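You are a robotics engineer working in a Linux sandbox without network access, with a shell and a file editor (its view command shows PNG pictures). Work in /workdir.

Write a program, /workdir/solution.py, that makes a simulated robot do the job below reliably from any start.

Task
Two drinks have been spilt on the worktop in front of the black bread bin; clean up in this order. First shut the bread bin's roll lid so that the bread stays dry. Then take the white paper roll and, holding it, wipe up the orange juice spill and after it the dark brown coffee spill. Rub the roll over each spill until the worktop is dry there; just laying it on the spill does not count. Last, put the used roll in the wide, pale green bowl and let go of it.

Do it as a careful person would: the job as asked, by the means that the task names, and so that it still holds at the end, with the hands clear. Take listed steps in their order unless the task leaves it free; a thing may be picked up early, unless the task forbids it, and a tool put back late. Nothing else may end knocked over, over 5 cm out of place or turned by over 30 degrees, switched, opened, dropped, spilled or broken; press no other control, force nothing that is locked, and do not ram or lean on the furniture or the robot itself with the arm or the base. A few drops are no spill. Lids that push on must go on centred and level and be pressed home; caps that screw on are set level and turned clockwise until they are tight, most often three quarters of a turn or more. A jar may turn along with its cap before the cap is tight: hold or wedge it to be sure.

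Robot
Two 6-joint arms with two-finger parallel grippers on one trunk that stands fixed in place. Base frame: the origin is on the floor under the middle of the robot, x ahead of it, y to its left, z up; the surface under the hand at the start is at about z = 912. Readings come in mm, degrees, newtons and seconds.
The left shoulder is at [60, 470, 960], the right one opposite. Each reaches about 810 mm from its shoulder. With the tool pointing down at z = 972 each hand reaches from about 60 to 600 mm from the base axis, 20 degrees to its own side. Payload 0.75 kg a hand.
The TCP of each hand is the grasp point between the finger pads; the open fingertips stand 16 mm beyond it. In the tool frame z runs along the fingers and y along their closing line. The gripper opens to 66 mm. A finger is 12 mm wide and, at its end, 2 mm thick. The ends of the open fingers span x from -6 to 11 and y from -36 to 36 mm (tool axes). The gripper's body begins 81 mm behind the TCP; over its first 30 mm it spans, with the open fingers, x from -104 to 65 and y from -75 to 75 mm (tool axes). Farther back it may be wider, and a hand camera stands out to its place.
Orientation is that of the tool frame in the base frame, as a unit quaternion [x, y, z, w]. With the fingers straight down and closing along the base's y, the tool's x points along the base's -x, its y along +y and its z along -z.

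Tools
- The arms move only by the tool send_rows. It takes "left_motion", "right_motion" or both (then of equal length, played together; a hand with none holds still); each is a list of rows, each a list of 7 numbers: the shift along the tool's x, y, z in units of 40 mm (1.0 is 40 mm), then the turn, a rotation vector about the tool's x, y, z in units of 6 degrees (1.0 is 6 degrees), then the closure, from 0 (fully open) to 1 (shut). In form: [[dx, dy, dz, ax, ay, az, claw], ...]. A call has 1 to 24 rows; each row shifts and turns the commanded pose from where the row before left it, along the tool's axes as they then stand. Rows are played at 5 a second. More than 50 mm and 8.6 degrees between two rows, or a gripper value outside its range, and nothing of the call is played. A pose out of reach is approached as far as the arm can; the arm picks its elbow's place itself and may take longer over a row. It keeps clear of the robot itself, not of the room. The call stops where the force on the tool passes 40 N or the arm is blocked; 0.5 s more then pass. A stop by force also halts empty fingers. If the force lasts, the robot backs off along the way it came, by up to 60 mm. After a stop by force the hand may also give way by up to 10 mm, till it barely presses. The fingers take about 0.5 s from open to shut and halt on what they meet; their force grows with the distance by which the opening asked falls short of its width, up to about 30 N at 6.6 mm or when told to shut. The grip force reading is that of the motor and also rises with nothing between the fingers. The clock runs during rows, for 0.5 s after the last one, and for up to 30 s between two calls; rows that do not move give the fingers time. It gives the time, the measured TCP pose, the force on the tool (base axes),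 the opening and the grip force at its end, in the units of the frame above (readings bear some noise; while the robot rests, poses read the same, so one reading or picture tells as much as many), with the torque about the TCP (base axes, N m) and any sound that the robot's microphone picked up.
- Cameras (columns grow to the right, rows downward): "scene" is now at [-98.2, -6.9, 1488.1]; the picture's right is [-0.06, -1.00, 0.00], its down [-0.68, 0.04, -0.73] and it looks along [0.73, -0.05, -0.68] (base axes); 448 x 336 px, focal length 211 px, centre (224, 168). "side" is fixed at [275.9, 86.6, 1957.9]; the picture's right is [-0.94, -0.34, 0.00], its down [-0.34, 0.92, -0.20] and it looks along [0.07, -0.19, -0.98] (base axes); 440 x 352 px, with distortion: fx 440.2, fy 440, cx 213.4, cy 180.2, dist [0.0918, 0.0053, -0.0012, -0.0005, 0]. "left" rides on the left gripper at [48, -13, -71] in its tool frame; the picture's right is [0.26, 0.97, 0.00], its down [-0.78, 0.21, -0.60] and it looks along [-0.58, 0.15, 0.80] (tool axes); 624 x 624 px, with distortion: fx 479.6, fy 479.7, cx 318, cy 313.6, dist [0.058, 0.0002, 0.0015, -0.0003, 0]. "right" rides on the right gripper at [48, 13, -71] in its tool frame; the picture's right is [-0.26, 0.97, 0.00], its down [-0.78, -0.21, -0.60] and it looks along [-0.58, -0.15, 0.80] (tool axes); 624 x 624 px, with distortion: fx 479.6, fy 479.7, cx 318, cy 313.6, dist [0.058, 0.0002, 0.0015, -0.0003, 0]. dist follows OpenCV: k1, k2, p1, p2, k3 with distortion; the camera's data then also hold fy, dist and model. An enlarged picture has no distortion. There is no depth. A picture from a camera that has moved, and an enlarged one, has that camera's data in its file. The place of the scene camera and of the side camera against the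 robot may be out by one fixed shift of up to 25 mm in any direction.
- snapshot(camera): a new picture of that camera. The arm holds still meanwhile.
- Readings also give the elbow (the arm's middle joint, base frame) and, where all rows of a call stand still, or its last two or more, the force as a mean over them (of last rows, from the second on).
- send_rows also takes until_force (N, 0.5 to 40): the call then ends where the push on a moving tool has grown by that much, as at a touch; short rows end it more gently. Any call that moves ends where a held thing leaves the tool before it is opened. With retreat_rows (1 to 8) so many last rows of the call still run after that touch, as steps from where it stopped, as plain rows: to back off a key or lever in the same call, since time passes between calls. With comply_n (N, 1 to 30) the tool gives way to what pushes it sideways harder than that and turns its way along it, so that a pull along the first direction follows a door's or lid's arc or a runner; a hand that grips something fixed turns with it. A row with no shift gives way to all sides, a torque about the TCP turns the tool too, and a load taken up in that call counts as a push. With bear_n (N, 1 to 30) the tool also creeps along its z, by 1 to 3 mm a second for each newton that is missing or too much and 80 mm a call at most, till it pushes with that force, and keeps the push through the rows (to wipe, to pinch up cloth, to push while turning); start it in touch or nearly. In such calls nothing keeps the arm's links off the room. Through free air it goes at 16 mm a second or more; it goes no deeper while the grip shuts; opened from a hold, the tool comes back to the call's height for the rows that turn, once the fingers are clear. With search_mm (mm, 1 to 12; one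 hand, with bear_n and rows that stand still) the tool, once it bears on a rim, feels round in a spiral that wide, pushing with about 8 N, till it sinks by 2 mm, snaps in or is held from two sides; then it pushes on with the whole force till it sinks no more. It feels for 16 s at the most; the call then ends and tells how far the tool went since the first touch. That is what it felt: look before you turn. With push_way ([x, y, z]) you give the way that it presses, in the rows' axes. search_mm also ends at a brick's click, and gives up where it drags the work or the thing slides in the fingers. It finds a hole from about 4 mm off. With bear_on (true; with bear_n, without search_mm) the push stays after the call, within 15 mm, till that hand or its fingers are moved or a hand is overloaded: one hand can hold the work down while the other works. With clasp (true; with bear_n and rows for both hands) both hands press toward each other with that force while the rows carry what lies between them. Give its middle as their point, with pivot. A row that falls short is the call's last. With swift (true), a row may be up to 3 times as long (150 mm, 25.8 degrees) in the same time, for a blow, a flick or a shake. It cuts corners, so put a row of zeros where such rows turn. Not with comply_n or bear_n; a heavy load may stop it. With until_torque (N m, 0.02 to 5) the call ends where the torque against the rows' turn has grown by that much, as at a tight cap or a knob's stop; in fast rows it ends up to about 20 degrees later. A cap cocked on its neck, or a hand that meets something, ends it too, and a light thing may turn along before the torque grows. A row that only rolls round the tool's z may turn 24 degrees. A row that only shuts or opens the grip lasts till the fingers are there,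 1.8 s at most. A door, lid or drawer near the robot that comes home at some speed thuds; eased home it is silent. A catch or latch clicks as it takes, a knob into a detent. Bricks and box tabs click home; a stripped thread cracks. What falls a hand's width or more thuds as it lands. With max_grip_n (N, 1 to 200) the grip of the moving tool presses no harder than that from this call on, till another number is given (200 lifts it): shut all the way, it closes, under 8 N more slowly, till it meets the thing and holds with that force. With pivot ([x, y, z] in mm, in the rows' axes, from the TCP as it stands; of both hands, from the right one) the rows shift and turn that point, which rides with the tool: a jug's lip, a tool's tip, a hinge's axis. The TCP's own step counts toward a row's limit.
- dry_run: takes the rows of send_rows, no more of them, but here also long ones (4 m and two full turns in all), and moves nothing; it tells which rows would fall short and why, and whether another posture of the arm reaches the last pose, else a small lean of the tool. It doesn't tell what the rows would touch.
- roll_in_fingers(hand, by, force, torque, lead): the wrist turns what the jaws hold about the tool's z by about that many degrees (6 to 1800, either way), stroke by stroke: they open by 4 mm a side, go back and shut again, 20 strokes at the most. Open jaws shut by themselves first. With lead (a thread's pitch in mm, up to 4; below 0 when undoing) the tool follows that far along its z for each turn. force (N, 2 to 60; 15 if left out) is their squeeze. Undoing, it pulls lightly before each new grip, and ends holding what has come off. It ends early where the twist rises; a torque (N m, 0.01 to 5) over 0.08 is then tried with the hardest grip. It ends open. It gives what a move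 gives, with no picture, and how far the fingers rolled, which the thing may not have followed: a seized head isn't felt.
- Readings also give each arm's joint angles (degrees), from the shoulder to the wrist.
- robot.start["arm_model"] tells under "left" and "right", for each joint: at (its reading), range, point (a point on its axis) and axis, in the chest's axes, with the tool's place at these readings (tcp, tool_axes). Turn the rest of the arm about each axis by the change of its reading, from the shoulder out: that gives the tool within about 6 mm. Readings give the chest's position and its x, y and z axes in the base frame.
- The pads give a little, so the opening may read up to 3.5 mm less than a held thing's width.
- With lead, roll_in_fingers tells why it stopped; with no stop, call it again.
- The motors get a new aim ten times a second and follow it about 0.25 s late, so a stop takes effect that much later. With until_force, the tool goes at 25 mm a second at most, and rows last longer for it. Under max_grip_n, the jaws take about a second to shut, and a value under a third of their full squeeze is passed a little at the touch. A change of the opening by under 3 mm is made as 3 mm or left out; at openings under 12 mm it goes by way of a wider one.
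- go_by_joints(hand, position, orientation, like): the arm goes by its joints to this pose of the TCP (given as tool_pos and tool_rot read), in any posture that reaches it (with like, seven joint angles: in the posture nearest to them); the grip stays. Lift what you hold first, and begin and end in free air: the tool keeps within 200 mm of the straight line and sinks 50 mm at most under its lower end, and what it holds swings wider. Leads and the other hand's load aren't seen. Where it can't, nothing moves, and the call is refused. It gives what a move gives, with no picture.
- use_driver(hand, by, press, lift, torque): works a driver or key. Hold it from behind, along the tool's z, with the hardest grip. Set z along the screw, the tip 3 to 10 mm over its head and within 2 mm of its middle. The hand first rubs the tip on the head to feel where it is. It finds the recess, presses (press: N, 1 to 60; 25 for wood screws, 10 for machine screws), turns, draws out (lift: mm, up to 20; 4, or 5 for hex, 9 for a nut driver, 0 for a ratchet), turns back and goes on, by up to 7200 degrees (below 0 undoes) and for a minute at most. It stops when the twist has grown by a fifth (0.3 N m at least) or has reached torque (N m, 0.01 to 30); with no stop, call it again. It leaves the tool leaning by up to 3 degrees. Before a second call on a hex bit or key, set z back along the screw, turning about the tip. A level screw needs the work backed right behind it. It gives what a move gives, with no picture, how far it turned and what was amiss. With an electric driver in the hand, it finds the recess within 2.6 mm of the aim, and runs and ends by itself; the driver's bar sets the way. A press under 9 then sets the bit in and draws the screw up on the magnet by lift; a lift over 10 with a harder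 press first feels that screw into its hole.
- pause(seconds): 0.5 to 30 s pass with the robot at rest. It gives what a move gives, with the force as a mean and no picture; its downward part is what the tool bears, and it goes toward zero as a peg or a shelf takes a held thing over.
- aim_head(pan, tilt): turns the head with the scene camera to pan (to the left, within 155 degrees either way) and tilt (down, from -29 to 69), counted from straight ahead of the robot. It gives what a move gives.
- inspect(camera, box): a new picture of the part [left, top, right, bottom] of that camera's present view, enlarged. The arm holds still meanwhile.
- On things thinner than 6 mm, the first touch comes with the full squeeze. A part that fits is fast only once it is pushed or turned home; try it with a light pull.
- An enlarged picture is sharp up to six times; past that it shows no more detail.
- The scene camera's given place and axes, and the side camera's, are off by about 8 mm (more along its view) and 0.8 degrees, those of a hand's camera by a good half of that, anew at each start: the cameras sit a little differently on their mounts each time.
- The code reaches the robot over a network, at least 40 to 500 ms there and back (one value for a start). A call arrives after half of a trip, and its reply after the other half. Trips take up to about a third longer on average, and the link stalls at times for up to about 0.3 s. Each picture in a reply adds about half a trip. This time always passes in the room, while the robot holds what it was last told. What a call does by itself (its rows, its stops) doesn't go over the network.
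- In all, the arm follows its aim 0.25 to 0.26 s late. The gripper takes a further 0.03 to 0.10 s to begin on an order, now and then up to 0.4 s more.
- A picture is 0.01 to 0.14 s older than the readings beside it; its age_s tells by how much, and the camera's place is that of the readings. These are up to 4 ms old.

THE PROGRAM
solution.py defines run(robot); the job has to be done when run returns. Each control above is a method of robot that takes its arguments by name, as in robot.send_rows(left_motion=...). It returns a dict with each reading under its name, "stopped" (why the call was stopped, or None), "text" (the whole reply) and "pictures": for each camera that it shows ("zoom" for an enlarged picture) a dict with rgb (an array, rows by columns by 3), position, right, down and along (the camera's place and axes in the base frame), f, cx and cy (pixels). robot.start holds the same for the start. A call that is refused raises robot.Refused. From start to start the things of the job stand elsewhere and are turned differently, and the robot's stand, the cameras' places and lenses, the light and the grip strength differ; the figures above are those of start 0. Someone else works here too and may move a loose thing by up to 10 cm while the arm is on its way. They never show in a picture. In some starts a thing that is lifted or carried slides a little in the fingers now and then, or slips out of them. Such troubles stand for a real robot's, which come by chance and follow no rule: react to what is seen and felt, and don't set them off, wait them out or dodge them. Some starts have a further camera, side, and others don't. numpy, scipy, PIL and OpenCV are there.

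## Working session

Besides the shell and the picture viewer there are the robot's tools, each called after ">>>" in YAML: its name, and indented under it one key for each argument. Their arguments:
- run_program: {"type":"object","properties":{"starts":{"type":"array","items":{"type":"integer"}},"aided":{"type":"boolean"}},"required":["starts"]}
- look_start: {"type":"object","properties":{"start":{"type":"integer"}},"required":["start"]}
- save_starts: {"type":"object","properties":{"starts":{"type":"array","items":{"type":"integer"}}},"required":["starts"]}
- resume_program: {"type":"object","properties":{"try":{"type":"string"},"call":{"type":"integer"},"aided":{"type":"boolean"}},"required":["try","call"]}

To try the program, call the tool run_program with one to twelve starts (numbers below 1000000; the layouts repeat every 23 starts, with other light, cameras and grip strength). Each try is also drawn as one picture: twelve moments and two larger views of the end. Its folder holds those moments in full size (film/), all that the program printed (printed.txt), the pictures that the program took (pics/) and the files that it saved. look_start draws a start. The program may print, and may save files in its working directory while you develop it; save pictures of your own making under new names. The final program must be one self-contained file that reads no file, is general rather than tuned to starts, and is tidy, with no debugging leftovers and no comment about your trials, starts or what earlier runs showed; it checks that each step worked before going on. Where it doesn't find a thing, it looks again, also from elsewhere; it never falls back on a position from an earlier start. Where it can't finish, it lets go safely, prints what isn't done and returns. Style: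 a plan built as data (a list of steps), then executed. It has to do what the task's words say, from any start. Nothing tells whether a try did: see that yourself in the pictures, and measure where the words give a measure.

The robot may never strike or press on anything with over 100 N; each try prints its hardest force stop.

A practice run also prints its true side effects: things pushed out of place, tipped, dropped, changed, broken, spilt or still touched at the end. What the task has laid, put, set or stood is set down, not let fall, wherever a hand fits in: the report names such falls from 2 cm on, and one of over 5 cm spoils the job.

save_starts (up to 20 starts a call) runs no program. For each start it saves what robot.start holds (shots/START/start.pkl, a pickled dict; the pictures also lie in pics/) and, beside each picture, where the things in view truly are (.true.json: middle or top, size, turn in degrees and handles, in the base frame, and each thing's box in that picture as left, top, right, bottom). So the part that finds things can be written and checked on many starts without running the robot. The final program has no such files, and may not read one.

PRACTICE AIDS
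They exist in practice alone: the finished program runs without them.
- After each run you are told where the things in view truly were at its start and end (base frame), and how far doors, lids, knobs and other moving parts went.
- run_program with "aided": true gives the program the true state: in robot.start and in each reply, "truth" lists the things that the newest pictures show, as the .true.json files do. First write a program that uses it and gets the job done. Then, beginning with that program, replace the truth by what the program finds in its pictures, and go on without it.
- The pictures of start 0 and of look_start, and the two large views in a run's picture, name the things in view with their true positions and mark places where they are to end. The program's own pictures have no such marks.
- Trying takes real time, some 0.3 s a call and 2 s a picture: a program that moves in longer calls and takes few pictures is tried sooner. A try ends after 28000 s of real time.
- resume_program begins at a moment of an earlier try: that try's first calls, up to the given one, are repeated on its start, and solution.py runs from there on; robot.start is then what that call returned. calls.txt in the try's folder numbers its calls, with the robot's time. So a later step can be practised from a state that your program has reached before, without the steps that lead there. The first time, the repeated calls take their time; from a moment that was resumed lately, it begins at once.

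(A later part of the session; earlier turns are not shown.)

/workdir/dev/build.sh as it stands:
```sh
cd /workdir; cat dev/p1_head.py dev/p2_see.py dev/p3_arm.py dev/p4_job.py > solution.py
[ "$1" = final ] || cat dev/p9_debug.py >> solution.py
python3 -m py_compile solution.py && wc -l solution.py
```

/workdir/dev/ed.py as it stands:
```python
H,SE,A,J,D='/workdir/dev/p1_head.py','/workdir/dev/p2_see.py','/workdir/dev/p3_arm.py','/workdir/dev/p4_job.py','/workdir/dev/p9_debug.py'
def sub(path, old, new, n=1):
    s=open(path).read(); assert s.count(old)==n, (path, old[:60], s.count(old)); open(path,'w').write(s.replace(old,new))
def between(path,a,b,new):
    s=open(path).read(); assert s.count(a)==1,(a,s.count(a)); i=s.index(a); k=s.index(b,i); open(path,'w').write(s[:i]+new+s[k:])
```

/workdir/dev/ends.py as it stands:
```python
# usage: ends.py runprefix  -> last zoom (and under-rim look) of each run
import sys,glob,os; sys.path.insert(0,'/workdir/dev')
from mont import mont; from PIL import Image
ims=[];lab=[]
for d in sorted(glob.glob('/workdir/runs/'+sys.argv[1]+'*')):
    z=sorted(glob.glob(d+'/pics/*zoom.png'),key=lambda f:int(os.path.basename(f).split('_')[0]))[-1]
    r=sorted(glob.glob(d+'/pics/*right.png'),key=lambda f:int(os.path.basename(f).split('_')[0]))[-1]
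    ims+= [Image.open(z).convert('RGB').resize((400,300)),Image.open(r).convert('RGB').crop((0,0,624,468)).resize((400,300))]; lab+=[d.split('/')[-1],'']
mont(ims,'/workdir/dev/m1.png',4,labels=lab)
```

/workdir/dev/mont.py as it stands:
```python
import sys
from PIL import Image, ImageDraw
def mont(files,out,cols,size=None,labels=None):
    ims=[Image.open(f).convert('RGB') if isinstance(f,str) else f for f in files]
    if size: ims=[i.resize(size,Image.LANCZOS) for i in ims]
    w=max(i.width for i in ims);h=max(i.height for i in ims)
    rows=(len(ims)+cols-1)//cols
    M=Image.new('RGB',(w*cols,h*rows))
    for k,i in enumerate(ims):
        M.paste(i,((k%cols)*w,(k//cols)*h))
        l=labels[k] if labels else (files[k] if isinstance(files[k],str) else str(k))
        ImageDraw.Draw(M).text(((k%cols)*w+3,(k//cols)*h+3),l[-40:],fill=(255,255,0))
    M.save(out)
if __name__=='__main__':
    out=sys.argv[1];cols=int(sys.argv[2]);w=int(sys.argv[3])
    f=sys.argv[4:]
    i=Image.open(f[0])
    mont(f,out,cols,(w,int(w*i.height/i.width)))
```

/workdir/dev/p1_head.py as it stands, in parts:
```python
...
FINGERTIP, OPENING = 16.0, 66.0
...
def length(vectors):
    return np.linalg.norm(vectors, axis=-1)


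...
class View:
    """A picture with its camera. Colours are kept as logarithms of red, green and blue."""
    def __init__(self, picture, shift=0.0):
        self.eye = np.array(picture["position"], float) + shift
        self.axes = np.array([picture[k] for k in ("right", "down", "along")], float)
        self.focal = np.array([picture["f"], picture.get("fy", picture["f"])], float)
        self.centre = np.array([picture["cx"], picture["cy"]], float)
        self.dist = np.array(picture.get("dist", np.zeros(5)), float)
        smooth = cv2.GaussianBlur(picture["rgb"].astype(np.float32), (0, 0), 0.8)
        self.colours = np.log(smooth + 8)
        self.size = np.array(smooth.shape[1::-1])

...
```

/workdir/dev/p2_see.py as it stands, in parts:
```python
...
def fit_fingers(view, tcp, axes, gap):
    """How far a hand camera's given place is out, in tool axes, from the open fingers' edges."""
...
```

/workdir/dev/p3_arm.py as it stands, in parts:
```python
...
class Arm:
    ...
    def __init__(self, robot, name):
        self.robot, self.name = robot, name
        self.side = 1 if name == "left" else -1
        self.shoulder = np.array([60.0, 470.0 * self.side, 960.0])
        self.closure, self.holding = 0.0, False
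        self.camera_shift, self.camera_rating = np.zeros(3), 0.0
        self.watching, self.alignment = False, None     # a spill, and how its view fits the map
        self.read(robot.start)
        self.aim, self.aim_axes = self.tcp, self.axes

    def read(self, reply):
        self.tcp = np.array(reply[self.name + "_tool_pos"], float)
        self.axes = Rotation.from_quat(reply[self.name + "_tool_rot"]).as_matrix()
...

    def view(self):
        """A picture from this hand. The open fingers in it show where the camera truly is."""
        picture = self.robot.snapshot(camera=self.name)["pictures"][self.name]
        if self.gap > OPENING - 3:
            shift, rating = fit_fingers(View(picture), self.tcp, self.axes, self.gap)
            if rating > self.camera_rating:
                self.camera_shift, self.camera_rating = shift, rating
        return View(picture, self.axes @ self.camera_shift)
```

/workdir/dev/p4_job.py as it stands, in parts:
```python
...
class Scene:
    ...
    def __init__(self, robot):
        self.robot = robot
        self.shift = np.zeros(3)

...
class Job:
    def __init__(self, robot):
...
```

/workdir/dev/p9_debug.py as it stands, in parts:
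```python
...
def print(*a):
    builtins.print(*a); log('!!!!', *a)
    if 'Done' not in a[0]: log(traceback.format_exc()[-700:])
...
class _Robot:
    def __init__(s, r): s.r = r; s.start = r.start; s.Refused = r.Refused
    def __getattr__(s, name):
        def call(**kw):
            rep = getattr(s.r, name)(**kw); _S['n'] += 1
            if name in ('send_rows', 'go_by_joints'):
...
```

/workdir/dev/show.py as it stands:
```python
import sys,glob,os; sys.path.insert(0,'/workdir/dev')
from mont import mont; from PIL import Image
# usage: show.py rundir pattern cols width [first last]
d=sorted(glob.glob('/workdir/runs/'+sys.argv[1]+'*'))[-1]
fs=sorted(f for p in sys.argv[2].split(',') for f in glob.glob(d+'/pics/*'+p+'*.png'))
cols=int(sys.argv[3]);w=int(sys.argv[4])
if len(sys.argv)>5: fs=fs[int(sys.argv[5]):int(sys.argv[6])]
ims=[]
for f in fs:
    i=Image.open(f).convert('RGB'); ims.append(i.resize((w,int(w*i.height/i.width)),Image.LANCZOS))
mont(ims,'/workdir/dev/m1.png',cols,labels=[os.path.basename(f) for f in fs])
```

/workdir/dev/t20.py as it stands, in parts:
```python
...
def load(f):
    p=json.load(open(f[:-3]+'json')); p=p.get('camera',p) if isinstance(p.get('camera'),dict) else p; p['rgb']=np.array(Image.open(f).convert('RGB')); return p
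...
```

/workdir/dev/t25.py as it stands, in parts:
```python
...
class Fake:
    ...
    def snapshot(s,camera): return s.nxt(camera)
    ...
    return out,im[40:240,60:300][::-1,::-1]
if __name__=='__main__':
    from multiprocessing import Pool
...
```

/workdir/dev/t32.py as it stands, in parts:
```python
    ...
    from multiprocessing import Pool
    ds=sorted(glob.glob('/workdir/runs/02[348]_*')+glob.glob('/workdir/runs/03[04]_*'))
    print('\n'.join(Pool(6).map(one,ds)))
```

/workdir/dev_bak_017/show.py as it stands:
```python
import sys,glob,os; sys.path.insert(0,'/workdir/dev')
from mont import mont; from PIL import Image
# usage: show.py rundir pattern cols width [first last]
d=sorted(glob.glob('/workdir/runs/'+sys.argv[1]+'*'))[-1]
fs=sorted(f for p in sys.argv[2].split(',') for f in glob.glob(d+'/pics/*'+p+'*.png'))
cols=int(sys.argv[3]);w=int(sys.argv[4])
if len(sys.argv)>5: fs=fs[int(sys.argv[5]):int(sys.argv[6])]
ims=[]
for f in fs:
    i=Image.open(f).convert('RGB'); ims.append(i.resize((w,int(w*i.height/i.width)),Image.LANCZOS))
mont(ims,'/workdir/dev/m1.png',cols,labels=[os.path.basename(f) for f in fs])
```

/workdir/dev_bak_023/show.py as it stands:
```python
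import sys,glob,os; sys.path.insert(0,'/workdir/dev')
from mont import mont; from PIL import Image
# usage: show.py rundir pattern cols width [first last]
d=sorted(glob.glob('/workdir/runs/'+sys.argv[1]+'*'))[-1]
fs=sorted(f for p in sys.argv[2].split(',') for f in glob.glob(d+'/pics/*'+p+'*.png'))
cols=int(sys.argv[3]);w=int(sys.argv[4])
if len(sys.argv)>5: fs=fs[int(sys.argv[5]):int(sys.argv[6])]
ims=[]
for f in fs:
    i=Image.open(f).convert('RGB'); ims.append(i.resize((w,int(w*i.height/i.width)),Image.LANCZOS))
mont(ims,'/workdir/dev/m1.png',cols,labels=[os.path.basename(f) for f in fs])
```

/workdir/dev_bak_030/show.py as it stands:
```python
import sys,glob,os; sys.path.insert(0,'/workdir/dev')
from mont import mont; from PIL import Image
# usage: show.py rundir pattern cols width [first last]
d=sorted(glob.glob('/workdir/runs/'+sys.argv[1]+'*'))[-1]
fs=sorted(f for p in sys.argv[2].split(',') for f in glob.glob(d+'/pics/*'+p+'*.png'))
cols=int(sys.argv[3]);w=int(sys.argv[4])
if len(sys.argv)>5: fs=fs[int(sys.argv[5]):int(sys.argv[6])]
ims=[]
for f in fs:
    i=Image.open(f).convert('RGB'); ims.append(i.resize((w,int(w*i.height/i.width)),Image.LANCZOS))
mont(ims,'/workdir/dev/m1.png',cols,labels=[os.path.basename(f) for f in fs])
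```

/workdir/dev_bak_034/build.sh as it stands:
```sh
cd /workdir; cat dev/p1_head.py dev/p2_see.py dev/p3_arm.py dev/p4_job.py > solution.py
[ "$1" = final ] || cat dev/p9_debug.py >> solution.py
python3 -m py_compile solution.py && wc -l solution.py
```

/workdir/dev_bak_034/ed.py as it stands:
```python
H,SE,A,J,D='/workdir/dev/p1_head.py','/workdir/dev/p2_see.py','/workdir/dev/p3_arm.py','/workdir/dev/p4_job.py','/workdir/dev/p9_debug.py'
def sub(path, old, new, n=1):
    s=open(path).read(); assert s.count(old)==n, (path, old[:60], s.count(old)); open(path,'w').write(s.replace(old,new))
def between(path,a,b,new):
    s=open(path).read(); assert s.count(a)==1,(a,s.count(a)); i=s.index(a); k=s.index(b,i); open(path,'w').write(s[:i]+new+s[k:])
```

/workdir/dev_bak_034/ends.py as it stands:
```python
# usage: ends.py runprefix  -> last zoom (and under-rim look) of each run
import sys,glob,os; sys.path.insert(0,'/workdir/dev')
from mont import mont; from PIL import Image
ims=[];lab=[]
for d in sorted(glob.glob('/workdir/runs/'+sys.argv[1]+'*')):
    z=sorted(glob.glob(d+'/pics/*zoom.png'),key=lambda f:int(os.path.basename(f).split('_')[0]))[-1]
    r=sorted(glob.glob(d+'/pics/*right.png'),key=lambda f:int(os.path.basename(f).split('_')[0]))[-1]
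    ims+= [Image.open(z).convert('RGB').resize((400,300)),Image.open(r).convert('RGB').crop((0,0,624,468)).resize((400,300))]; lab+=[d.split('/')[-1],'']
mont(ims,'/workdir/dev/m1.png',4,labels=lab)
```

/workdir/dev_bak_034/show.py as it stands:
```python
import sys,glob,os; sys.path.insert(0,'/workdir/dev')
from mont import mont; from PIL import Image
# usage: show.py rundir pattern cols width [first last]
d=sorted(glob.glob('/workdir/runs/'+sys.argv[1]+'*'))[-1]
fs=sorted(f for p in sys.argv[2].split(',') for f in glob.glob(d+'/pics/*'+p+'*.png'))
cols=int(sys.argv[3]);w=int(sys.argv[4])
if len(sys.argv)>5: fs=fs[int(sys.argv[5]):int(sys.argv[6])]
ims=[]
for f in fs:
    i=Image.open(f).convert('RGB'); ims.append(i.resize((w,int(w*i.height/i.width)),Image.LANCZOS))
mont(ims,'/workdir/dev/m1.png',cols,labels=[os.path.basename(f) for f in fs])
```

>>> resume_program:
  try: "034_start128"
  call: 127
  aided: true

```text
start 128: the program ran to its end; ended at 271 s after 70 calls; force stops 0; side effects: toilet roll4 is still touched; toilet roll4 was laid on the spill, not wiped over it; picture: runs/036_start128/film.png
truly, at the start (base frame, mm): bread bin roll middle [822.0, -175.0, 1076.0], turned to 48.0 degrees (shut 0.0, open 68.0); toilet roll middle [415.0, 44.0, 962.0], turned -92.0 degrees; pasta bowl4 top [390.0, -170.0, 919.0], turned 0.0 degrees; checked tea towel middle [418.0, 390.0, 982.0], its own corners [[427.0, 264.0, 931.0], [443.0, 476.0, 920.0], [399.0, 515.0, 969.0], [411.0, 284.0, 941.0]], 25% lying open; pasta bowl middle [390.0, -170.0, 935.0], turned 0.0 degrees; food tub middle [535.0, 463.0, 978.0], turned 0.0 degrees; food tub middle [535.0, 465.0, 961.0], turned 0.0 degrees; glass middle [588.0, 303.0, 978.0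], turned 0.0 degrees; washing machine power button middle [299.0, -289.0, 776.0], slid to -0.0 (shut 0.0, open 2.0); dish rack middle [627.0, 395.0, 976.0], turned 0.0 degrees; washing machine start button middle [299.0, -344.0, 776.0], slid to -0.0 (shut 0.0, open 2.0); washing machine program dial middle [291.0, -66.0, 776.0], turned to -0.0 degrees (shut 0.0, open 315.0); mixing bowl middle [700.0, 467.0, 983.0], turned 0.0 degrees
truly, at the end (base frame, mm): bread bin roll middle [720.0, -175.0, 1037.0], turned to -0.0 degrees (shut 0.0, open 68.0); toilet roll middle [488.0, -2.0, 963.0], turned -156.0 degrees; pasta bowl4 top [390.0, -170.0, 919.0], turned 0.0 degrees; pasta bowl middle [390.0, -170.0, 935.0], turned 0.0 degrees; checked tea towel middle [418.0, 390.0, 982.0], its own corners [[427.0, 264.0, 931.0], [443.0, 476.0, 920.0], [399.0, 515.0, 969.0], [411.0, 284.0, 941.0]], 25% lying open; slice of bread middle [789.0, -95.0, 925.0]; washing machine soap drawer middle [382.0, 102.0, 770.0], slid to 0.0 (shut 0.0, open 200.0); food tub middle [535.0, 463.0, 978.0], turned 0.0 degrees; washing machine program dial middle [291.0, -66.0, 776.0], turned to -0.0 degrees (shut 0.0, open 315.0); food tub middle [535.0, 465.0, 961.0], turned 0.0 degrees; glass middle [588.0, 303.0, 978.0], turned 0.0 degrees; bread bin middle [789.0, -175.0, 1005.0], turned -90.0 degrees; bowl middle [700.0, 322.0, 964.0], turned 0.0 degrees; washing machine power button middle [299.0, -289.0, 776.0], slid to -0.0 (shut 0.0, open 2.0); dish rack middle [627.0, 395.0, 976.0], turned 0.0 degrees; mixing bowl middle [700.0, 467.0, 983.0], turned 0.0 degrees
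truly, parts that move: bread bin roll turns from 0 (shut) to 68 (open) degrees: 48 at the start, -0 to 48 on the way, -0 at the end; washing machine power button slides from 0 (shut) to 2 (open) mm: -0 at the start, -0 to -0 on the way, -0 at the end; washing machine start button slides from 0 (shut) to 2 (open) mm: -0 at the start, -0 to -0 on the way, -0 at the end; washing machine program dial turns from 0 (shut) to 315 (open) degrees: -0 at the start, -0 to -0 on the way, -0 at the end; oven function knob turns from 0 (shut) to 270 (open) degrees: 0 at the start, 0 to 0 on the way, 0 at the end; washing machine soap drawer slides from 0 (shut) to 200 (open) mm: 0 at the start, 0 to 0 on the way, 0 at the end
Done.
```

```bash
cd /workdir; python3 dev/lg.py 036_start128 | cut -c1-170
```

```text
> look_round 0 
 1 r 1 tcp [299 -470 1187] aim [300 -470 1190] F [-7 2 -12] gap 65.5 
 2 r 0 tcp [299 -470 1187] aim [300 -470 1190] F [-3 0 -1] gap 65.5 
 3 t[588 -31 962]0,174 p[390 -170 935]0,0
< look_round off [0 0] z bowl [371 -179] front [644 -232] -0 {j11440 c9788} 
> take_roll 0 
< fit_roll [571 -47] 0 
> fetch [571 -47] 
> grasp right [571 -47] 46 
 12 r 17 tcp [541 -92 1091] aim [544 -94 1093] F [2 3 7] gap 65.5 
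< fit_core [584 -30 1021] 
 14 r 4 tcp [567 -82 1054] aim [571 -84 1066] F [-18 -14 -5] gap 65.5 
 15 r 1 tcp [569 -81 1065] aim [571 -82 1075] F [-20 -14 -8] gap 65.5 
< fit_core [585 -30 1020] 
 17 r 3 tcp [582 -73 1044] aim [586 -72 1056] F [-20 -15 -6] gap 65.5 
< fit_core [583 -32 1020] 
 19 r 8 tcp [600 -60 1025] aim [603 -60 1036] F [-25 -18 -8] gap 65.5 
 20 r 4 tcp [601 -61 1025] aim [603 -60 1036] F [-5 -4 1] gap 28.3 
 21 r 4 tcp [602 -60 1025] aim [603 -60 1036] F [-3 -3 2] gap 59.3 
 22 r 1 tcp [603 -60 1026] aim [603 -60 1033] F [4 3 6] gap 59.3 
 23 r 1 tcp [603 -60 1022] aim [603 -60 1029] F [2 2 5] gap 59.3 
 24 r 4 tcp [603 -60 1022] aim [603 -60 1029] F [-4 -3 1] gap 29.3 
 25 t[588 -31 963]2,174 p[390 -170 935]0,0
< fit_roll [570 -56] 3 
< grasp off [14 23] z 1022 bowl [373 -179] front [644 -232] -0 {j11440 c9788} 
> carry right [478 -12] 34 
 26 r 2 tcp [602 -60 1031] aim [603 -60 1044] F [-25 -19 -9] gap 29.0 
 27 r 1 tcp [602 -60 1035] aim [603 -60 1050] F [-24 -20 -10] gap 29.0 
 28 r 3 tcp [605 -57 1026] aim [603 -60 1065] F [27 20 4] gap 29.0 
 29 r 4 tcp [605 -58 1056] aim [603 -60 1091] F [-9 -8 -9] gap 28.8 
 30 r 6 tcp [543 -53 1055] aim [538 -55 1091] F [20 18 2] gap 28.8 
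 31 r 4 tcp [509 -16 1072] aim [510 -15 1091] F [-11 -15 -9] gap 28.8 
> set_down right 1022 
 32 r 8 tcp [508 -15 1036] aim [510 -15 1046] F [-13 -14 -5] gap 28.8 
 33 r 11 B tcp [511 -15 1022] aim [510 -15 1046] F [6 6 8] gap 28.8 
< set_down off [14 23] z 1022 bowl [373 -179] front [644 -232] -0 {j11440 c9788} 
< carry off [14 23] z 1022 bowl [373 -179] front [644 -232] -0 {j11440 c9788} 
> let_go right 
 34 r 1 tcp [511 -15 1021] aim [510 -15 1025] F [-4 -7 -0] gap 28.8 
 35 r 1 tcp [510 -16 1021] aim [510 -15 1029] F [-9 -12 -4] gap 28.8 
 36 r 1 tcp [510 -17 1022] aim [510 -15 1032] F [-14 -16 -7] gap 28.8 
 37 r 1 tcp [510 -18 1023] aim [510 -15 1036] F [-15 -17 -7] gap 28.8 
 38 r 1 tcp [509 -18 1025] aim [510 -15 1039] F [-15 -16 -7] gap 28.8 
 39 r 4 tcp [509 -17 1030] aim [510 -15 1039] F [-14 -16 -6] gap 66.0 
 40 r 8 tcp [487 -31 1057] aim [482 -35 1082] F [17 17 3] gap 66.0 
 41 r 17 tcp [304 -469 1179] aim [300 -470 1190] F [0 0 -7] gap 66.0 
 42 r 0 tcp [304 -470 1180] aim [300 -470 1190] F [1 -0 -9] gap 66.0 
< let_go off [14 23] z 1022 bowl [373 -179] front [644 -232] -0 {j11440 c9788} 
< fetch off [14 23] z 1022 bowl [373 -179] front [644 -232] -0 {j11440 c9788} 
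 43 t[495 10 962]0,173 p[390 -170 935]0,0
< fit_roll [479 -5] 0 
> grasp right [479 -5] 36 
 45 r 17 tcp [467 -47 1100] aim [468 -50 1102] F [2 3 8] gap 66.0 
< fit_core [495 15 1017] 
 47 r 5 tcp [492 -34 1055] aim [495 -33 1066] F [-17 -17 -7] gap 66.0 
 48 r 1 tcp [496 -31 1064] aim [496 -29 1074] F [-19 -20 -10] gap 66.0 
< fit_core [482 -2 1028] 
 50 r 9 tcp [466 -61 1095] aim [461 -66 1121] F [18 20 11] gap 66.0 
 51 r 2 tcp [468 -58 1103] aim [469 -59 1112] F [-16 -17 -10] gap 66.0 
 52 r 2 tcp [474 -54 1093] aim [475 -54 1095] F [2 2 7] gap 66.0 
 53 r 1 tcp [475 -53 1085] aim [475 -54 1088] F [2 3 7] gap 66.0 
< fit_core [482 -1 1027] 
 55 r 5 tcp [489 -41 1047] aim [492 -38 1056] F [-16 -15 -7] gap 66.0 
 56 r 1 tcp [494 -36 1053] aim [495 -34 1063] F [-17 -18 -9] gap 66.0 
< fit_core [481 -2 1028] 
 58 r 8 tcp [504 -26 1029] aim [505 -24 1039] F [-18 -18 -6] gap 66.0 
 59 r 4 tcp [505 -25 1031] aim [505 -24 1039] F [-11 -11 -0] gap 25.2 
 60 r 4 tcp [505 -25 1031] aim [505 -24 1039] F [-8 -7 0] gap 59.0 
 61 r 1 tcp [505 -24 1028] aim [505 -24 1036] F [5 6 7] gap 59.0 
 62 r 4 tcp [505 -25 1028] aim [505 -24 1036] F [-1 -1 3] gap 25.4 
 63 r 4 tcp [505 -25 1027] aim [505 -24 1036] F [-1 -1 3] gap 59.5 
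 64 r 1 tcp [505 -25 1027] aim [505 -24 1033] F [5 6 7] gap 59.5 
 65 r 1 tcp [506 -24 1025] aim [505 -24 1030] F [4 5 7] gap 59.5 
 66 r 4 tcp [506 -24 1024] aim [505 -24 1030] F [0 1 3] gap 27.6 
 67 r 4 tcp [506 -24 1024] aim [505 -24 1030] F [-1 -2 0] gap 59.5 
 68 r 1 tcp [506 -25 1018] aim [505 -24 1027] F [7 7 6] gap 59.5 
 69 r 4 tcp [506 -25 1018] aim [505 -24 1027] F [2 2 2] gap 28.3 
 70 t[488 -2 963]1,-156 p[390 -170 935]0,0
< fit_roll [480 -24] 0 
< grasp off [3 22] z 1018 bowl [373 -179] front [644 -232] -0 {j11440 c9788} 
< take_roll off [3 22] z 1018 bowl [373 -179] front [644 -232] -0 {j11440 c9788} 
!!!! Done 
```

```bash
cd /workdir; grep -E "fit_fingers|fit_core|toilet" runs/036_start128/log.txt | cut -c1-150; python3 dev/show.py 036_start128 right 4 400
```

```text
   3 aim_head  [('bread ', [720.0, -175.0, 1037.0], -0.0, None), ('toilet', [588.0, -31.0, 962.0], 0, 174.0), ('pasta ', [390.0, -170.0, 935.0], 0, 0.
   4 snapshot scene [('bread ', [720.0, -175.0, 1037.0], -0.0, None), ('toilet', [588.0, -31.0, 962.0], 0, 174.0), ('pasta ', [390.0, -170.0, 935.0], 
   5 aim_head  [('bread ', [720.0, -175.0, 1037.0], -0.0, None), ('toilet', [588.0, -31.0, 962.0], 0, 174.0), ('pasta ', [390.0, -170.0, 935.0], 0, 0.
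   6 snapshot scene [('bread ', [720.0, -175.0, 1037.0], -0.0, None), ('toilet', [588.0, -31.0, 962.0], 0, 174.0), ('pasta ', [390.0, -170.0, 935.0], 
   7 inspect scene [('bread ', [720.0, -175.0, 1037.0], -0.0, None), ('toilet', [588.0, -31.0, 962.0], 0, 174.0), ('pasta ', [390.0, -170.0, 935.0], 0
   8 snapshot scene [('bread ', [720.0, -175.0, 1037.0], -0.0, None), ('toilet', [588.0, -31.0, 962.0], 0, 174.0), ('pasta ', [390.0, -170.0, 935.0], 
   9 inspect scene [('bread ', [720.0, -175.0, 1037.0], -0.0, None), ('toilet', [588.0, -31.0, 962.0], 0, 174.0), ('pasta ', [390.0, -170.0, 935.0], 0
   10 snapshot scene [('bread ', [720.0, -175.0, 1037.0], -0.0, None), ('toilet', [588.0, -31.0, 962.0], 0, 174.0), ('pasta ', [390.0, -170.0, 935.0],
   11 inspect scene [('bread ', [720.0, -175.0, 1037.0], -0.0, None), ('toilet', [588.0, -31.0, 962.0], 0, 174.0), ('pasta ', [390.0, -170.0, 935.0], 
   13 snapshot right [('bread ', [720.0, -175.0, 1037.0], -0.0, None), ('toilet', [588.0, -31.0, 962.0], 0, 174.0), ('pasta ', [390.0, -170.0, 935.0],
< fit_fingers [-4.1  4.5 -2.7] 
< fit_core [ 584.5  -30.  1021.5]
   16 snapshot right [('bread ', [720.0, -175.0, 1037.0], -0.0, None), ('toilet', [588.0, -31.0, 962.0], 0, 174.0), ('pasta ', [390.0, -170.0, 935.0],
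< fit_fingers [-4.1  4.5 -2.2] 
< fit_core [ 585.   -30.5 1020. ]
   18 snapshot right [('bread ', [720.0, -175.0, 1037.0], -0.0, None), ('toilet', [588.0, -31.0, 962.0], 0, 174.0), ('pasta ', [390.0, -170.0, 935.0],
< fit_fingers [ -0.    2.9 -12.3] 
< fit_core [ 583.5  -32.  1020.5]
   25 inspect scene [('bread ', [720.0, -175.0, 1037.0], -0.0, None), ('toilet', [588.0, -31.0, 963.0], 2, 174.0), ('pasta ', [390.0, -170.0, 935.0], 
   43 snapshot scene [('bread ', [720.0, -175.0, 1037.0], -0.0, None), ('toilet', [495.0, 10.0, 962.0], 0, 173.0), ('pasta ', [390.0, -170.0, 935.0], 
   44 inspect scene [('bread ', [720.0, -175.0, 1037.0], -0.0, None), ('toilet', [495.0, 10.0, 962.0], 0, 173.0), ('pasta ', [390.0, -170.0, 935.0], 0
   46 snapshot right [('bread ', [720.0, -175.0, 1037.0], -0.0, None), ('toilet', [495.0, 10.0, 962.0], 0, 173.0), ('pasta ', [390.0, -170.0, 935.0], 
< fit_fingers [12.7  2.1 -5.8] 
< fit_core [ 495.    15.  1017.5]
   49 snapshot right [('bread ', [720.0, -175.0, 1037.0], -0.0, None), ('toilet', [495.0, 10.0, 962.0], 0, 173.0), ('pasta ', [390.0, -170.0, 935.0], 
< fit_fingers [  5.4   1.3 -19.9] 
< fit_core [ 482.   -2. 1028.]
   54 snapshot right [('bread ', [720.0, -175.0, 1037.0], -0.0, None), ('toilet', [495.0, 10.0, 962.0], 0, 173.0), ('pasta ', [390.0, -170.0, 935.0], 
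< fit_fingers [17.2  1.  -0.9] 
< fit_core [ 482.5   -1.  1027.5]
   57 snapshot right [('bread ', [720.0, -175.0, 1037.0], -0.0, None), ('toilet', [495.0, 10.0, 962.0], 0, 173.0), ('pasta ', [390.0, -170.0, 935.0], 
< fit_fingers [  6.2   1.3 -20.5] 
< fit_core [ 481.5   -2.5 1028.5]
   70 inspect scene [('bread ', [720.0, -175.0, 1037.0], -0.0, None), ('toilet', [488.0, -2.0, 963.0], 1, -156.0), ('pasta ', [390.0, -170.0, 935.0], 
```

View /workdir/dev/m1.png

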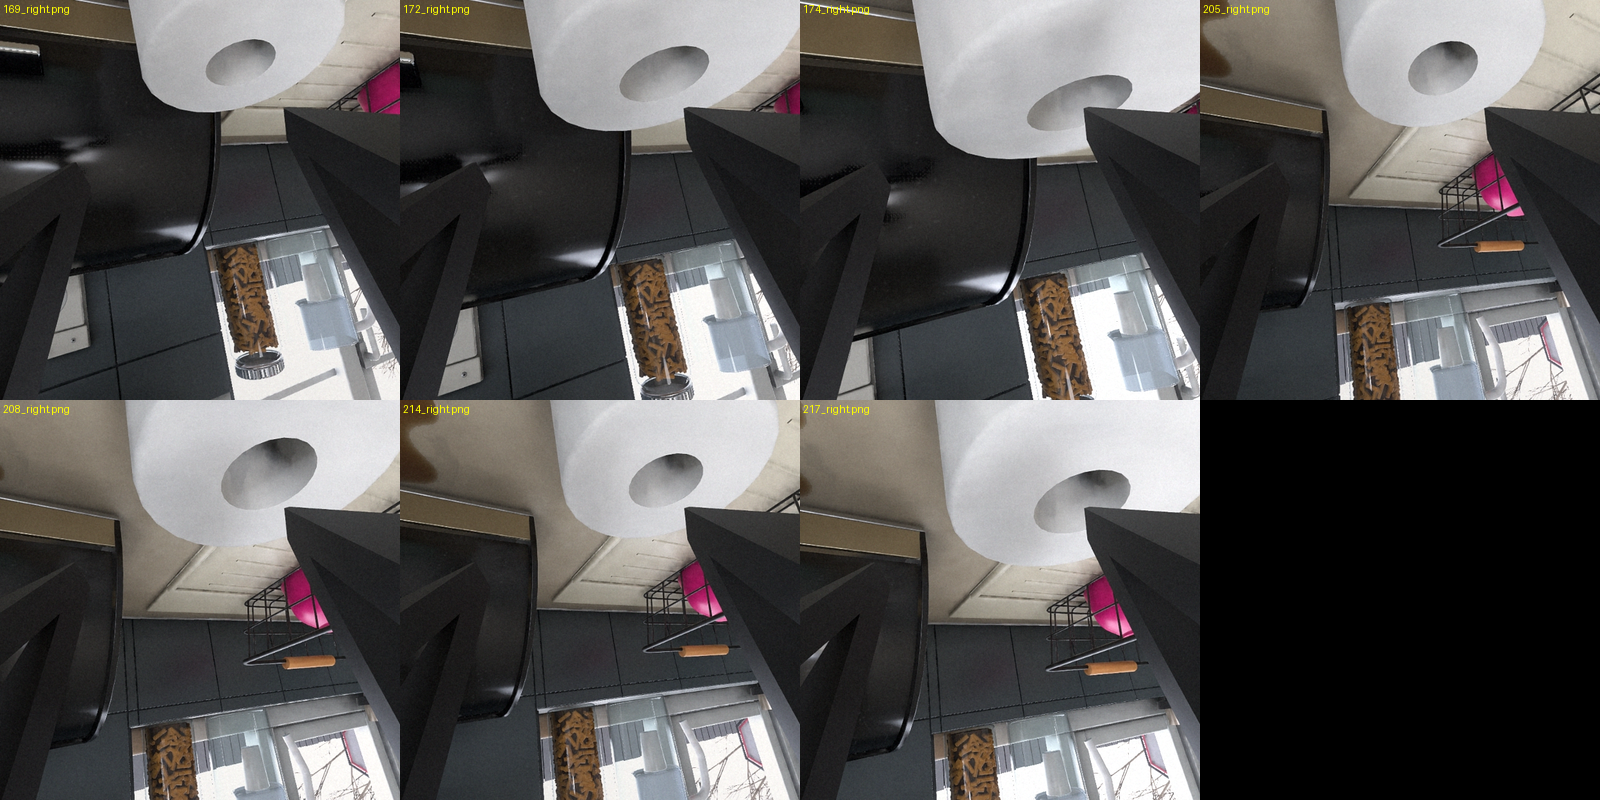

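```bash
cd /workdir/dev; cat > t33.py <<'E'
from t25 import *
def one(d):
    out=d[-12:]
    for side,sy in(('right',1),('left',-1)):
        best=0; out+=' | '+side[0]
        loc=np.array([[-0.26*sy,0.97,0],[-0.78,-0.21*sy,-0.6],[-0.58,-0.15*sy,0.8]]).T
        fs=sorted(glob.glob(d+f'/pics/*_{side}.png'),key=lambda f:int(os.path.basename(f).split('_')[0]))
        for k,f in enumerate(fs[:9]):
            pic=load(f); cam=np.array([pic['right'],pic['down'],pic['along']]).T
            axes=Rotation.from_matrix(cam@np.linalg.inv(loc)).as_matrix()
            tcp=np.array(pic['position'])-axes@[48,13*sy,-71]
            sh,rt=fit_fingers(View(pic),tcp,axes,65.9)
            if k==0: out+=f' s{sh}{rt:.2f}'
            elif rt>best: best=rt; out+=f' {k}{sh}{rt:.2f}'
    return re.sub(r' +',' ',out.replace('. ',' ').replace('.]',']')).replace('[ ','[')
if __name__=='__main__':
    from multiprocessing import Pool
    ds=sorted(glob.glob('/workdir/runs/03[04]_*'))
    print('\n'.join(Pool(2).map(one,ds)))
E
python3 t33.py
```

```text
030_start115 | r s[1 1 4]0.69 1[1 1 4]0.70 | l s[0 1 -1]0.57 1[-1 2 -3]0.56
030_start116 | r s[-4 1 -3]0.72 1[-4 1 -2]0.74 | l s[2 1 -1]0.73
030_start117 | r s[-10 0 10]0.75 1[-10 0 10]0.73 | l s[-6 -1 5]0.60 1[-6 -0 5]0.52 2[-5 -0 5]0.52 4[-5 -0 5]0.54
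030_start118 | r s[-8 2 3]0.59 1[-8 2 2]0.58 4[-7 2 2]0.65 | l s[-4 8 -1]0.92 1[3 12 -14]0.63
030_start119 | r s[-6 -7 5]0.87 1[-6 -7 5]0.84 4[-5 -7 5]0.85 | l s[-4 3 5]0.67 1[-3 3 5]0.63
030_start120 | r s[4 1 -1]0.66 1[4 1 -1]0.63 3[4 1 -1]0.67 4[4 1 -1]0.68 5[4 1 -1]0.69 | l s[0 4 -2]0.72 1[1 4 -2]0.69
030_start121 | r s[4 8 -12]0.52 1[-6 -1 4]0.73 4[-5 -1 4]0.76 | l s[5 -8 -8]0.50 1[-1 -2 -1]0.54 2[-1 -2 -1]0.57
030_start122 | r s[2 0 -6]0.76 1[2 0 -6]0.73 4[2 0 -6]0.77 | l s[-2 6 1]0.85 1[2 8 -6]0.57 2[-2 6 1]0.75 3[-2 6 1]0.76
030_start123 | r s[-3 1 -0]0.67 1[-3 2 -0]0.62 4[-3 2 -0]0.65 | l s[-1 2 1]0.73 1[-1 2 0]0.57 2[-0 2 -1]0.58
030_start124 | r s[-6 -1 3]0.69 1[-6 -1 3]0.67 4[-6 -1 3]0.69 5[-6 -1 2]0.70 | l s[1 5 8]0.63 1[1 5 7]0.55 2[1 6 6]0.55 3[-0 5 8]0.55
030_start131 | r s[5 2 -3]0.67 1[5 2 -3]0.61 6[5 2 -3]0.64 7[4 2 -3]0.65 | l s[-3 0 -3]0.66 1[-3 1 -5]0.53 2[-3 0 -2]0.60
030_start133 | r s[5 2 -8]0.61 1[5 2 -8]0.54 3[6 3 -8]0.58 4[5 2 -8]0.68 | l s[2 -3 -0]0.53 1[-0 6 -1]0.61 3[-5 4 7]0.62 7[-5 4 7]0.63
034_start116 | r s[-4 1 -3]0.72 1[-4 1 -2]0.74 | l s[2 1 -1]0.73 1[2 0 -1]0.60 6[3 1 -1]0.61
034_start119 | r s[-6 -7 5]0.87 1[-6 -7 6]0.82 3[-6 -7 4]0.83 4[-6 -7 5]0.83 5[-6 -7 5]0.84 | l s[-4 3 5]0.67 1[-3 3 5]0.62 2[-4 3 5]0.66 4[-4 3 5]0.67
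034_start125 | r s[-6 -1 10]0.71 1[-6 -1 10]0.72 6[-6 -1 10]0.75 | l s[-4 4 -3]0.68 1[-4 4 -2]0.62 2[-4 4 -2]0.64 3[-4 4 -2]0.65
034_start126 | r s[-3 1 -3]0.64 1[-4 1 -4]0.70 3[-3 1 -5]0.71 4[-3 2 -5]0.78 | l s[-3 -2 -5]0.64 1[-3 -2 -5]0.46 2[-3 -2 -5]0.47 3[-3 -2 -5]0.47
034_start127 | r s[-1 4 -8]0.66 1[-1 4 -7]0.59 3[-1 4 -8]0.66 4[-1 4 -7]0.74 5[-1 4 -8]0.74 | l s[-8 2 3]0.56 1[-4 6 -10]0.48 2[-7 3 5]0.52
034_start128 | r s[-5 5 -2]0.49 1[-5 6 1]0.51 3[-4 6 1]0.58 4[-4 6 1]0.66 | l s[-0 2 0]0.67 1[-1 2 -0]0.63 2[-0 2 1]0.66
034_start129 | r s[-6 -4 11]0.82 1[-6 -4 11]0.80 | l s[-4 7 2]0.89
034_start130 | r s[-6 1 2]0.64 1[-6 1 4]0.62 | l s[5 -4 -6]0.57 1[4 -3 -9]0.57
034_start132 | r s[2 -5 -1]0.76 1[2 -5 -2]0.75 | l s[2 -5 -3]0.52 1[1 -5 -6]0.47
034_start134 | r s[-7 -1 5]0.70 1[-7 -1 5]0.79 | l s[-1 4 -3]0.79 1[-1 4 -4]0.66 2[-1 4 -3]0.68
034_start135 | r s[-7 -5 7]0.81 1[-7 -6 7]0.83 6[-7 -5 7]0.87 | l s[-6 3 8]0.77 1[-6 3 8]0.71
034_start136 | r s[-6 1 -2]0.76 1[-6 1 -2]0.72 4[-6 1 -2]0.74 5[-6 1 -2]0.76 | l s[-6 1 2]0.62 1[-6 2 -1]0.55
```

```bash
cd /workdir/dev; cat > t34.py <<'E'
from t25 import *
def one(d):
    out=d[-12:]
    for side,sy in(('right',1),('left',-1)):
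        out+=' | '+side[0]
        loc=np.array([[-0.26*sy,0.97,0],[-0.78,-0.21*sy,-0.6],[-0.58,-0.15*sy,0.8]]).T
        fs=sorted(glob.glob(d+f'/pics/*_{side}.png'),key=lambda f:int(os.path.basename(f).split('_')[0]))
        ims=[]; last=None
        for k,f in enumerate(fs[:9]):
            pic=load(f); cam=np.array([pic['right'],pic['down'],pic['along']]).T
            axes=Rotation.from_matrix(cam@np.linalg.inv(loc)).as_matrix()
            tcp=np.array(pic['position'])-axes@[48,13*sy,-71]
            ims.append(pic['rgb'])
            if k==0: continue
            sh,rt=fit_fingers(View(dict(pic,rgb=np.mean(ims,0))),tcp,axes,65.9)
            if last is None or length(sh-last)>1.5: last=sh; out+=f' {k}{sh}{rt:.2f}'
    return re.sub(r' +',' ',out.replace('. ',' ').replace('.]',']')).replace('[ ','[')
if __name__=='__main__':
    from multiprocessing import Pool
    ds=sorted(glob.glob('/workdir/runs/03[046]_*'))
    print('\n'.join(Pool(2).map(one,ds)))
E
python3 t34.py
```

```text
030_start115 | r 1[1 1 2]0.59 2[1 1 4]0.54 | l 1[-1 2 -4]0.54
030_start116 | r 1[-4 1 -2]0.74 | l
030_start117 | r 1[-10 0 10]0.74 | l 1[-6 -0 5]0.58
030_start118 | r 1[-8 2 2]0.58 | l 1[1 11 -11]0.63 2[-8 5 7]0.59
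030_start119 | r 1[-6 -7 5]0.84 | l 1[-4 3 5]0.69
030_start120 | r 1[4 1 -1]0.62 | l 1[0 4 -2]0.70
030_start121 | r 1[-6 -1 4]0.68 | l 1[-2 -3 1]0.47 2[-1 -2 -2]0.44 3[-2 -3 1]0.44 5[-1 -2 -2]0.41
030_start122 | r 1[2 0 -6]0.75 | l 1[-2 6 1]0.81
030_start123 | r 1[-3 2 -0]0.62 | l 1[-1 2 1]0.64
030_start124 | r 1[-6 -1 3]0.63 | l 1[0 5 8]0.59
030_start131 | r 1[4 2 -3]0.62 | l 1[-3 0 -2]0.65
030_start133 | r 1[5 2 -8]0.52 | l 1[2 7 -3]0.55 2[-6 3 10]0.56 4[-5 4 7]0.53
034_start116 | r 1[-4 1 -2]0.74 | l 1[2 0 -1]0.70
034_start119 | r 1[-6 -7 6]0.84 | l 1[-4 3 5]0.69
034_start125 | r 1[-6 -1 10]0.70 | l 1[-4 4 -2]0.67
034_start126 | r 1[-4 1 -4]0.74 | l 1[-3 -2 -5]0.59 3[-6 1 1]0.44 4[-3 -2 -5]0.53 6[-6 1 1]0.43
034_start127 | r 1[-1 4 -8]0.62 | l 1[-8 3 -1]0.47 2[-9 2 3]0.49
034_start128 | r 1[-5 5 -3]0.41 2[-6 6 1]0.44 | l 1[-0 2 1]0.63
034_start129 | r 1[-6 -4 11]0.79 6[5 -10 -8]0.47 | l
034_start130 | r 1[-6 1 2]0.53 2[-6 1 4]0.55 | l 1[4 -3 -9]0.47 3[3 -3 -8]0.40 4[3 -4 -6]0.44
034_start132 | r 1[2 -5 -1]0.76 | l 1[1 -5 -3]0.49
034_start134 | r 1[-7 -1 5]0.73 | l 1[-1 4 -3]0.76
034_start135 | r 1[-7 -6 7]0.81 | l 1[5 9 -12]0.60 3[-7 3 8]0.72
034_start136 | r 1[-7 1 -2]0.71 | l 1[-6 1 3]0.62 3[-11 -0 9]0.43
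036_start128 | r 1[-4 5 -2]0.41 3[-5 6 0]0.41 4[-11 7 8]0.38 | l
```

```bash
cd /workdir/dev; python3 - <<'E'
from ed import *
sub(A,'''        self.aim, self.aim_axes = self.tcp, self.axes

    def read''','''        self.aim, self.aim_axes = self.tcp, self.axes
        self.place_camera(robot.start["pictures"][name])

    def read''')
s=open(A).read(); i=s.index('    def view(self):')
open(A,'w').write(s[:i]+'''    def place_camera(self, picture):
        """The open fingers in this hand's pictures show where its camera truly is."""
        if self.gap > OPENING - 3:
            shift, rating = fit_fingers(View(picture), self.tcp, self.axes, self.gap)
            if rating > self.camera_rating:
                self.camera_shift, self.camera_rating = shift, rating

    def view(self):
        picture = self.robot.snapshot(camera=self.name)["pictures"][self.name]
        self.place_camera(picture)
        return View(picture, self.axes @ self.camera_shift)
''')
sub(D,"    def __init__(s, r): s.r = r; s.start = r.start; s.Refused = r.Refused","""    def __init__(s, r):
        s.r = r; s.start = dict(r.start); s.Refused = r.Refused; s.start['pictures'] = dict(s.start.get('pictures') or {})
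        for c in ('left', 'right'):
            if c not in s.start['pictures']: s.start['pictures'][c] = r.snapshot(camera=c)['pictures'][c]""")
E
cd ..; bash dev/build.sh; python3 dev/ends.py 034
```

```text
1248 solution.py
```

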